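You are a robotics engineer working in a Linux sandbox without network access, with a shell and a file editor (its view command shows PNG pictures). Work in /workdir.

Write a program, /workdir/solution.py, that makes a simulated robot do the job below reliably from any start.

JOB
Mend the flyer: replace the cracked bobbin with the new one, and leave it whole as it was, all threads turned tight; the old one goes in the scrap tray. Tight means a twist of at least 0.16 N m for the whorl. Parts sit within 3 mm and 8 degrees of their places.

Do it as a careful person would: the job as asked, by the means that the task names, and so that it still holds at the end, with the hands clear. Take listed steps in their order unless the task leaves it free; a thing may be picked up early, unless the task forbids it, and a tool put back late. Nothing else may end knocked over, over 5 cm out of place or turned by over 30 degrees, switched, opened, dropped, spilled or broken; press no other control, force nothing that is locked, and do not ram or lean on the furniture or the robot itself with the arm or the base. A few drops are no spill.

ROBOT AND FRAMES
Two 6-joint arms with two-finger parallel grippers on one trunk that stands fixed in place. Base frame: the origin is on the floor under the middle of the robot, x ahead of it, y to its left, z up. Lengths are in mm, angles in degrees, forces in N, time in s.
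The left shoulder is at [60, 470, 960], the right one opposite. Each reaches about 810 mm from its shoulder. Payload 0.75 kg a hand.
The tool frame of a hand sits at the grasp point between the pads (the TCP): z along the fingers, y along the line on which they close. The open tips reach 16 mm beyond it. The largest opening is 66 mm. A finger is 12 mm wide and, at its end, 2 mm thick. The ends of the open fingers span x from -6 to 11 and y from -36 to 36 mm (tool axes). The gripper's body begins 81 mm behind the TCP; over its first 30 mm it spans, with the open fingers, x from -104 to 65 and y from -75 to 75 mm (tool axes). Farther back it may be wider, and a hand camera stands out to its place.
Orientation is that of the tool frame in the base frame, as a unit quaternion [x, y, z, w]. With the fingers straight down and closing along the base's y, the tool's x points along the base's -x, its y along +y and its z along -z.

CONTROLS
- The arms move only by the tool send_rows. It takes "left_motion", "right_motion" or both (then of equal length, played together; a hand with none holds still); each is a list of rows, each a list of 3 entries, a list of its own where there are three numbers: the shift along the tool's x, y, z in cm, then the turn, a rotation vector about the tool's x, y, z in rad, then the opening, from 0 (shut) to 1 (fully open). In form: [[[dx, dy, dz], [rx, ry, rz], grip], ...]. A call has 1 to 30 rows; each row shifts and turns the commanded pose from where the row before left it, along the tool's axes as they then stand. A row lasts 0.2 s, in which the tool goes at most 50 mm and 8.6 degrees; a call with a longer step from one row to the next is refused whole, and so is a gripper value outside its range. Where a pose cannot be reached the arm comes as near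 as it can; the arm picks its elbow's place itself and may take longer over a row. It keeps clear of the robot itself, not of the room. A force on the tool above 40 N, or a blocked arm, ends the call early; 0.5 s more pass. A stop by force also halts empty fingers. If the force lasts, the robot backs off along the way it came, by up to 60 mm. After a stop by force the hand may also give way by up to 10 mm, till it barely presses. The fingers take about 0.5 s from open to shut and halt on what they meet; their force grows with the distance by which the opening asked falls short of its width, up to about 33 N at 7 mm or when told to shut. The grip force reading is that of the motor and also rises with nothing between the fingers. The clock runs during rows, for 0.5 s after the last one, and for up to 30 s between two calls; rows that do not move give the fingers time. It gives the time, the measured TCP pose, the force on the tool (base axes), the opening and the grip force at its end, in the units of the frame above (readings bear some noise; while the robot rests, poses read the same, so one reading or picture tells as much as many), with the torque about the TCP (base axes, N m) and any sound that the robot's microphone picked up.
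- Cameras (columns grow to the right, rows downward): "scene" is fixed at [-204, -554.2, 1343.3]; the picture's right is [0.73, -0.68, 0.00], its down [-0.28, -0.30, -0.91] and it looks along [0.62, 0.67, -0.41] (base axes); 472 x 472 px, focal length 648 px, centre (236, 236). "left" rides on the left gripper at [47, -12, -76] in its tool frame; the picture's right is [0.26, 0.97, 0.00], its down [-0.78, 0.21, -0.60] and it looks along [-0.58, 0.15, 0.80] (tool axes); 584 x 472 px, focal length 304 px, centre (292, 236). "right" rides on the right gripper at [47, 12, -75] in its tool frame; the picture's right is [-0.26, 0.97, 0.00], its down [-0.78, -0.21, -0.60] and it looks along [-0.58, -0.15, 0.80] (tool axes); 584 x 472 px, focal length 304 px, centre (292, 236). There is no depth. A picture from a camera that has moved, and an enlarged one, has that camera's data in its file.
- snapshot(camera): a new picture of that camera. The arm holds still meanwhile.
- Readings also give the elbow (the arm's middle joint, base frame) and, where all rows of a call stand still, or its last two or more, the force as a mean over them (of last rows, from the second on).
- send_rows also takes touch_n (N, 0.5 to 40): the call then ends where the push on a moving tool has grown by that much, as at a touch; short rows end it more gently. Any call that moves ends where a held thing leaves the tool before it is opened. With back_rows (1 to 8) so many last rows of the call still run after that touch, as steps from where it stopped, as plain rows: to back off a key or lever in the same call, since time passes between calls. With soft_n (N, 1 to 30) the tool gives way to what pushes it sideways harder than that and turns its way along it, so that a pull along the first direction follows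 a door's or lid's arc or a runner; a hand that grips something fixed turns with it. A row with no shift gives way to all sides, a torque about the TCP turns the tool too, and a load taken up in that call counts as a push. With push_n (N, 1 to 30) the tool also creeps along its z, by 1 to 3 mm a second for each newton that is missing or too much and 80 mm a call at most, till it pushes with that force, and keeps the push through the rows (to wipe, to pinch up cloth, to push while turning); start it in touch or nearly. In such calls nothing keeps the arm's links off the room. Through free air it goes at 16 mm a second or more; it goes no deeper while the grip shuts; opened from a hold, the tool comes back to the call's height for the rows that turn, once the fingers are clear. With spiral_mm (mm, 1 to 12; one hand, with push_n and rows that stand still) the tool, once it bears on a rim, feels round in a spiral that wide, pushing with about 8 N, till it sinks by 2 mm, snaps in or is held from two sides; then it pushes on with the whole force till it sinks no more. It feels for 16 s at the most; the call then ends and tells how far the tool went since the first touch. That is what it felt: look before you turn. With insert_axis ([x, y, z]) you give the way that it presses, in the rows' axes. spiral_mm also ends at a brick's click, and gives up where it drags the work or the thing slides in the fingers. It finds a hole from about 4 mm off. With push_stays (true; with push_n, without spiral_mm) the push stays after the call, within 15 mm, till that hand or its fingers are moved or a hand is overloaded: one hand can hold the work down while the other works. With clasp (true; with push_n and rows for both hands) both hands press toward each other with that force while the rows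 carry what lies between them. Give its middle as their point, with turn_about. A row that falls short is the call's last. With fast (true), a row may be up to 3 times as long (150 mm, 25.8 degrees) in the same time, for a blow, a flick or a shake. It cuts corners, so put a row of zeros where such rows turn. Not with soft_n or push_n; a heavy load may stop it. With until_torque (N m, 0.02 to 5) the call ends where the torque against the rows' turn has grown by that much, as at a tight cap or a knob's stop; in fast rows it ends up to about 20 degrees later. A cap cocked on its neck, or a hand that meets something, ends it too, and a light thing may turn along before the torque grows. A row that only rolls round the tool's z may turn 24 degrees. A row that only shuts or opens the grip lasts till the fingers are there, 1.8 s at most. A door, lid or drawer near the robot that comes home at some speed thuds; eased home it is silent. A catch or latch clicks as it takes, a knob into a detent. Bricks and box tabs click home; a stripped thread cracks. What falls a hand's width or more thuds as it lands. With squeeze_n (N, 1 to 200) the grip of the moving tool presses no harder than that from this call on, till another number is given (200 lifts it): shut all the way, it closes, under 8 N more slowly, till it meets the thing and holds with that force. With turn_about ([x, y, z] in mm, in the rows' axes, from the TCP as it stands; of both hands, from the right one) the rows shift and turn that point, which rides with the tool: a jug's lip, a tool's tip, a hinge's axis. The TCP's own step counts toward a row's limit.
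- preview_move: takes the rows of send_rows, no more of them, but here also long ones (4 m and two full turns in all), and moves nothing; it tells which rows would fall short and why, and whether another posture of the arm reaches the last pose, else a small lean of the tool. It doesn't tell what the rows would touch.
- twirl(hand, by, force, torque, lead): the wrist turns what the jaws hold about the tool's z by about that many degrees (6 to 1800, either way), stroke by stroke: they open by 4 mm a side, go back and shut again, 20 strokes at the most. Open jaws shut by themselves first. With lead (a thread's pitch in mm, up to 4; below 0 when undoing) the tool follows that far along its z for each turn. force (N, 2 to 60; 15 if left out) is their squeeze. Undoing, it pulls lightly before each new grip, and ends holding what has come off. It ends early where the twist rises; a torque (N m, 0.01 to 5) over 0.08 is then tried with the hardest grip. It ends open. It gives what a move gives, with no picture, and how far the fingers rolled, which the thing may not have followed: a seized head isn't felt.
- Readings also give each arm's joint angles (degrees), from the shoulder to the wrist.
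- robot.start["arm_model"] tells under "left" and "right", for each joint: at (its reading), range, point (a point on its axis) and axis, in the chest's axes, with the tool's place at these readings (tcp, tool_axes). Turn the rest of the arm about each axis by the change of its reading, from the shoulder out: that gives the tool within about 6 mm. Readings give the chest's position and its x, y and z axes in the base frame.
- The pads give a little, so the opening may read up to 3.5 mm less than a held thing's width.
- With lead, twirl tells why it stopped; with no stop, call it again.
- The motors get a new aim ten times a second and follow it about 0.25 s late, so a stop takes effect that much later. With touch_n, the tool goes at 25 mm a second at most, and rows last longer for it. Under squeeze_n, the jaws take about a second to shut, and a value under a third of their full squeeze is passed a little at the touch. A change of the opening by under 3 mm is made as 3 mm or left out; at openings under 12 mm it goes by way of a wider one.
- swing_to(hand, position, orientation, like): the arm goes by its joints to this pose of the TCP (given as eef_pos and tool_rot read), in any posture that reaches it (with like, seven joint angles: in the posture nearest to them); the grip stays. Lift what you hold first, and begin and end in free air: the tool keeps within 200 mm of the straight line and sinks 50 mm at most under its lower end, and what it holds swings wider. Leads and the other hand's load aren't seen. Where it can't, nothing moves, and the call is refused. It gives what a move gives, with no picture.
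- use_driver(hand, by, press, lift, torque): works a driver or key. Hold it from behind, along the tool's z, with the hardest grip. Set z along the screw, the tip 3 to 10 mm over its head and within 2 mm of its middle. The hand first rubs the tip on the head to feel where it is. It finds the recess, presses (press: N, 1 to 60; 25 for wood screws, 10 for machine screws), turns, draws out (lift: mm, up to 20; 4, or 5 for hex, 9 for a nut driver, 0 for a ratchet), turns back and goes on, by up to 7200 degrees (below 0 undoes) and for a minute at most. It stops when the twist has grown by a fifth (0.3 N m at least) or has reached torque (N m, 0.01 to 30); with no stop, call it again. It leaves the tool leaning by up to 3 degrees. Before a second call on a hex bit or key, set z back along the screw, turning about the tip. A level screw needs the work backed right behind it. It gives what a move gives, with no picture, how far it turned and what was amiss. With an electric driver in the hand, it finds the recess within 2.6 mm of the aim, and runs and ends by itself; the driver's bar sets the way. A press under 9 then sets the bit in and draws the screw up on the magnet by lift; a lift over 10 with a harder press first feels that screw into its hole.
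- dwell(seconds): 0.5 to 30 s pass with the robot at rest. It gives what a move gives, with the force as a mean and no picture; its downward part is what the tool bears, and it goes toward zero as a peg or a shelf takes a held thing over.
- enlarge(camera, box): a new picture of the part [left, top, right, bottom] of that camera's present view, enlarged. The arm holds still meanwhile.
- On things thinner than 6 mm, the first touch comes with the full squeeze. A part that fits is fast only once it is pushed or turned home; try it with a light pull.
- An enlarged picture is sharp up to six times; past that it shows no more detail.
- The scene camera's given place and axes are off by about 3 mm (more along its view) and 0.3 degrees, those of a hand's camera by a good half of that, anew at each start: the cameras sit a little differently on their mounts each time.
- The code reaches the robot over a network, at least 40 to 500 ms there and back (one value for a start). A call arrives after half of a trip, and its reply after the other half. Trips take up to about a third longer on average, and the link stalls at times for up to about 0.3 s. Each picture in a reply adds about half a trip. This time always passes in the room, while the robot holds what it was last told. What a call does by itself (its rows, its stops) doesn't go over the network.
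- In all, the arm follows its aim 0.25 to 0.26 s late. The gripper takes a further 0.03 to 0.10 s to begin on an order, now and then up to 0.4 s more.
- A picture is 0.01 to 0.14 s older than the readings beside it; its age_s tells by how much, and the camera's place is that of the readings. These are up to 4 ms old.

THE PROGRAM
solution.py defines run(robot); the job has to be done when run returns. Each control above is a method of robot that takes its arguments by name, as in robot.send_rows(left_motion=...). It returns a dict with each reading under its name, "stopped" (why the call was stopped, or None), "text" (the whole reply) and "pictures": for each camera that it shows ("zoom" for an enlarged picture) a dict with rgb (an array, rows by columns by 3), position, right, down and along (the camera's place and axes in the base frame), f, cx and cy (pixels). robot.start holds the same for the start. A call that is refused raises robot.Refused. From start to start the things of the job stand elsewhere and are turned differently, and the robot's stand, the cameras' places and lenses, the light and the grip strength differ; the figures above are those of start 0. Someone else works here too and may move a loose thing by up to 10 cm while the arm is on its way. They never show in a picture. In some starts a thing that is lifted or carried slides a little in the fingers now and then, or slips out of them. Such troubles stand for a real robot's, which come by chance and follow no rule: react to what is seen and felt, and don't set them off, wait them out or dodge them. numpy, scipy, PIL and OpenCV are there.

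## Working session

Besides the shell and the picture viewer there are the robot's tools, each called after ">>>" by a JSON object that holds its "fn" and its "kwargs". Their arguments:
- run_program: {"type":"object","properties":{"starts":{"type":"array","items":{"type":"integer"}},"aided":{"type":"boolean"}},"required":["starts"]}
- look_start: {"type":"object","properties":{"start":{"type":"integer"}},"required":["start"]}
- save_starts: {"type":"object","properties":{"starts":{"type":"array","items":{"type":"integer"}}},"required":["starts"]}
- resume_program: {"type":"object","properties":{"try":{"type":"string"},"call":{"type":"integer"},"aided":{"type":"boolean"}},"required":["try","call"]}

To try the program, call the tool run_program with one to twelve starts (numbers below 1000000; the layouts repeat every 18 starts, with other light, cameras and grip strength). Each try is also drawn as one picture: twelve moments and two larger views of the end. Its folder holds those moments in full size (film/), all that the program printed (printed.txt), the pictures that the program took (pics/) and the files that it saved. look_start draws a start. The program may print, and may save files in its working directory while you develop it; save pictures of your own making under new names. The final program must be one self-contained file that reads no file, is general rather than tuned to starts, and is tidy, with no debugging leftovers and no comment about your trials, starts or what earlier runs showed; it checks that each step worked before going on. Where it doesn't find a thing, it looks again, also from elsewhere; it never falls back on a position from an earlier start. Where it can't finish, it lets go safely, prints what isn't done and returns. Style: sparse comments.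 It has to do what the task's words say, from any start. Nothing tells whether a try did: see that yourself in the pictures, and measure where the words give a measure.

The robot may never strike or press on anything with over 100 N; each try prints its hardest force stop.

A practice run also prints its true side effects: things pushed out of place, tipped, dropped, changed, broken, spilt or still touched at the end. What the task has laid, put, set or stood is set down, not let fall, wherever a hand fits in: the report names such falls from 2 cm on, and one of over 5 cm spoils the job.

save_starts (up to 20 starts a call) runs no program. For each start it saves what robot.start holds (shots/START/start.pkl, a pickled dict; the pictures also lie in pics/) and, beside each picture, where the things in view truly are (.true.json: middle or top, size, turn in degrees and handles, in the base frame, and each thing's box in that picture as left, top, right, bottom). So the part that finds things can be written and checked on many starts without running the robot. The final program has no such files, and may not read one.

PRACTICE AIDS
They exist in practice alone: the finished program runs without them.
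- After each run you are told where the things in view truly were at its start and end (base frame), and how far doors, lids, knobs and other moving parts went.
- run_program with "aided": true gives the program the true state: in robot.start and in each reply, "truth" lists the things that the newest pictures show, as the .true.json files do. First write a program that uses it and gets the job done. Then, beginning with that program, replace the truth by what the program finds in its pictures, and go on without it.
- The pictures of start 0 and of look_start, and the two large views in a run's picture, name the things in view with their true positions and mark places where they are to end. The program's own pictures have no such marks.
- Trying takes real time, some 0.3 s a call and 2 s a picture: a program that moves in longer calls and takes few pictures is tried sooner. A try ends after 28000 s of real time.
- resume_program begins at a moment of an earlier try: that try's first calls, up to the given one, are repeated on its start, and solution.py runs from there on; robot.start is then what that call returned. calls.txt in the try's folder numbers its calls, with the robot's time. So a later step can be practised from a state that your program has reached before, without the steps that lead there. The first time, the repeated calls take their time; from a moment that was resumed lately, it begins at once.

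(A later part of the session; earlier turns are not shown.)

View /workdir/dev/films_058.png

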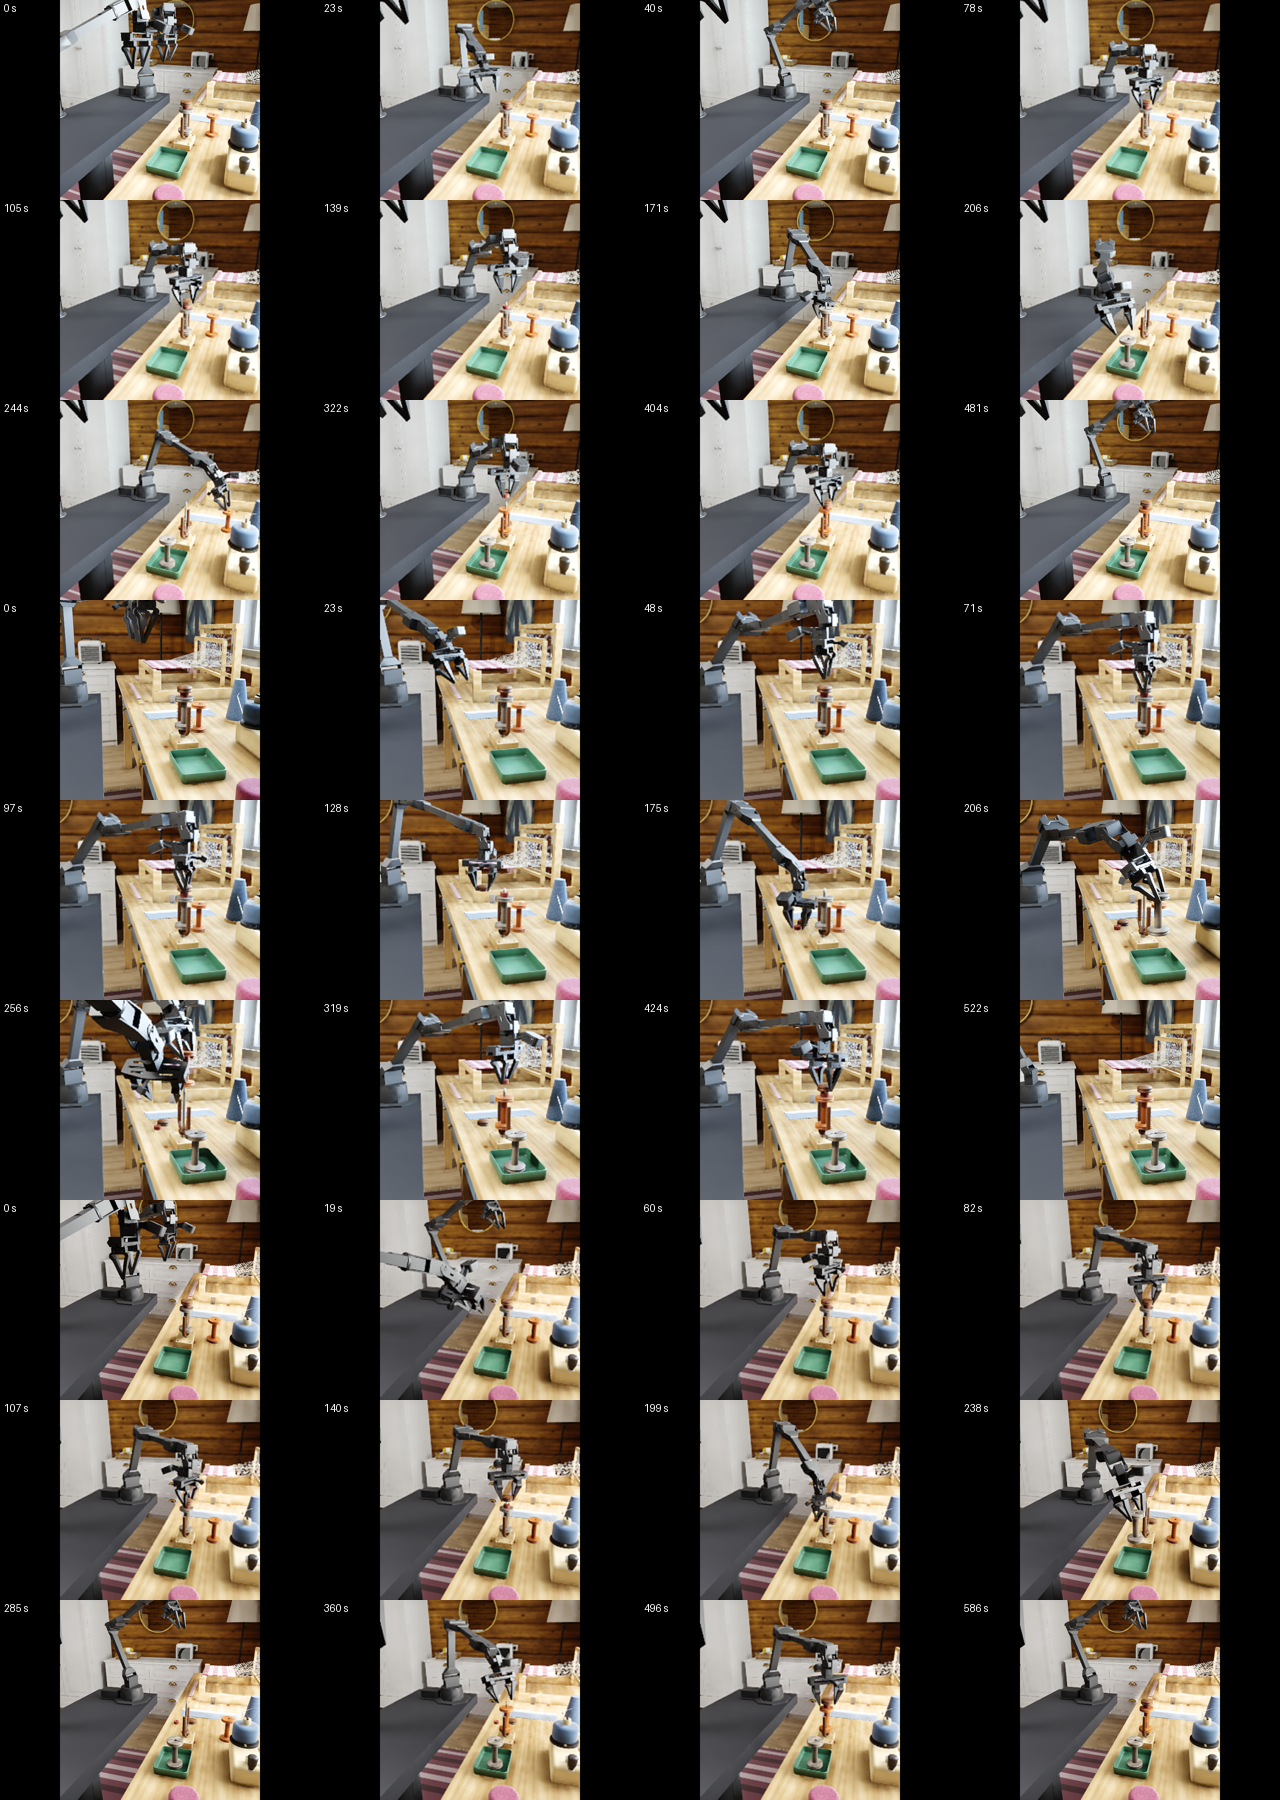

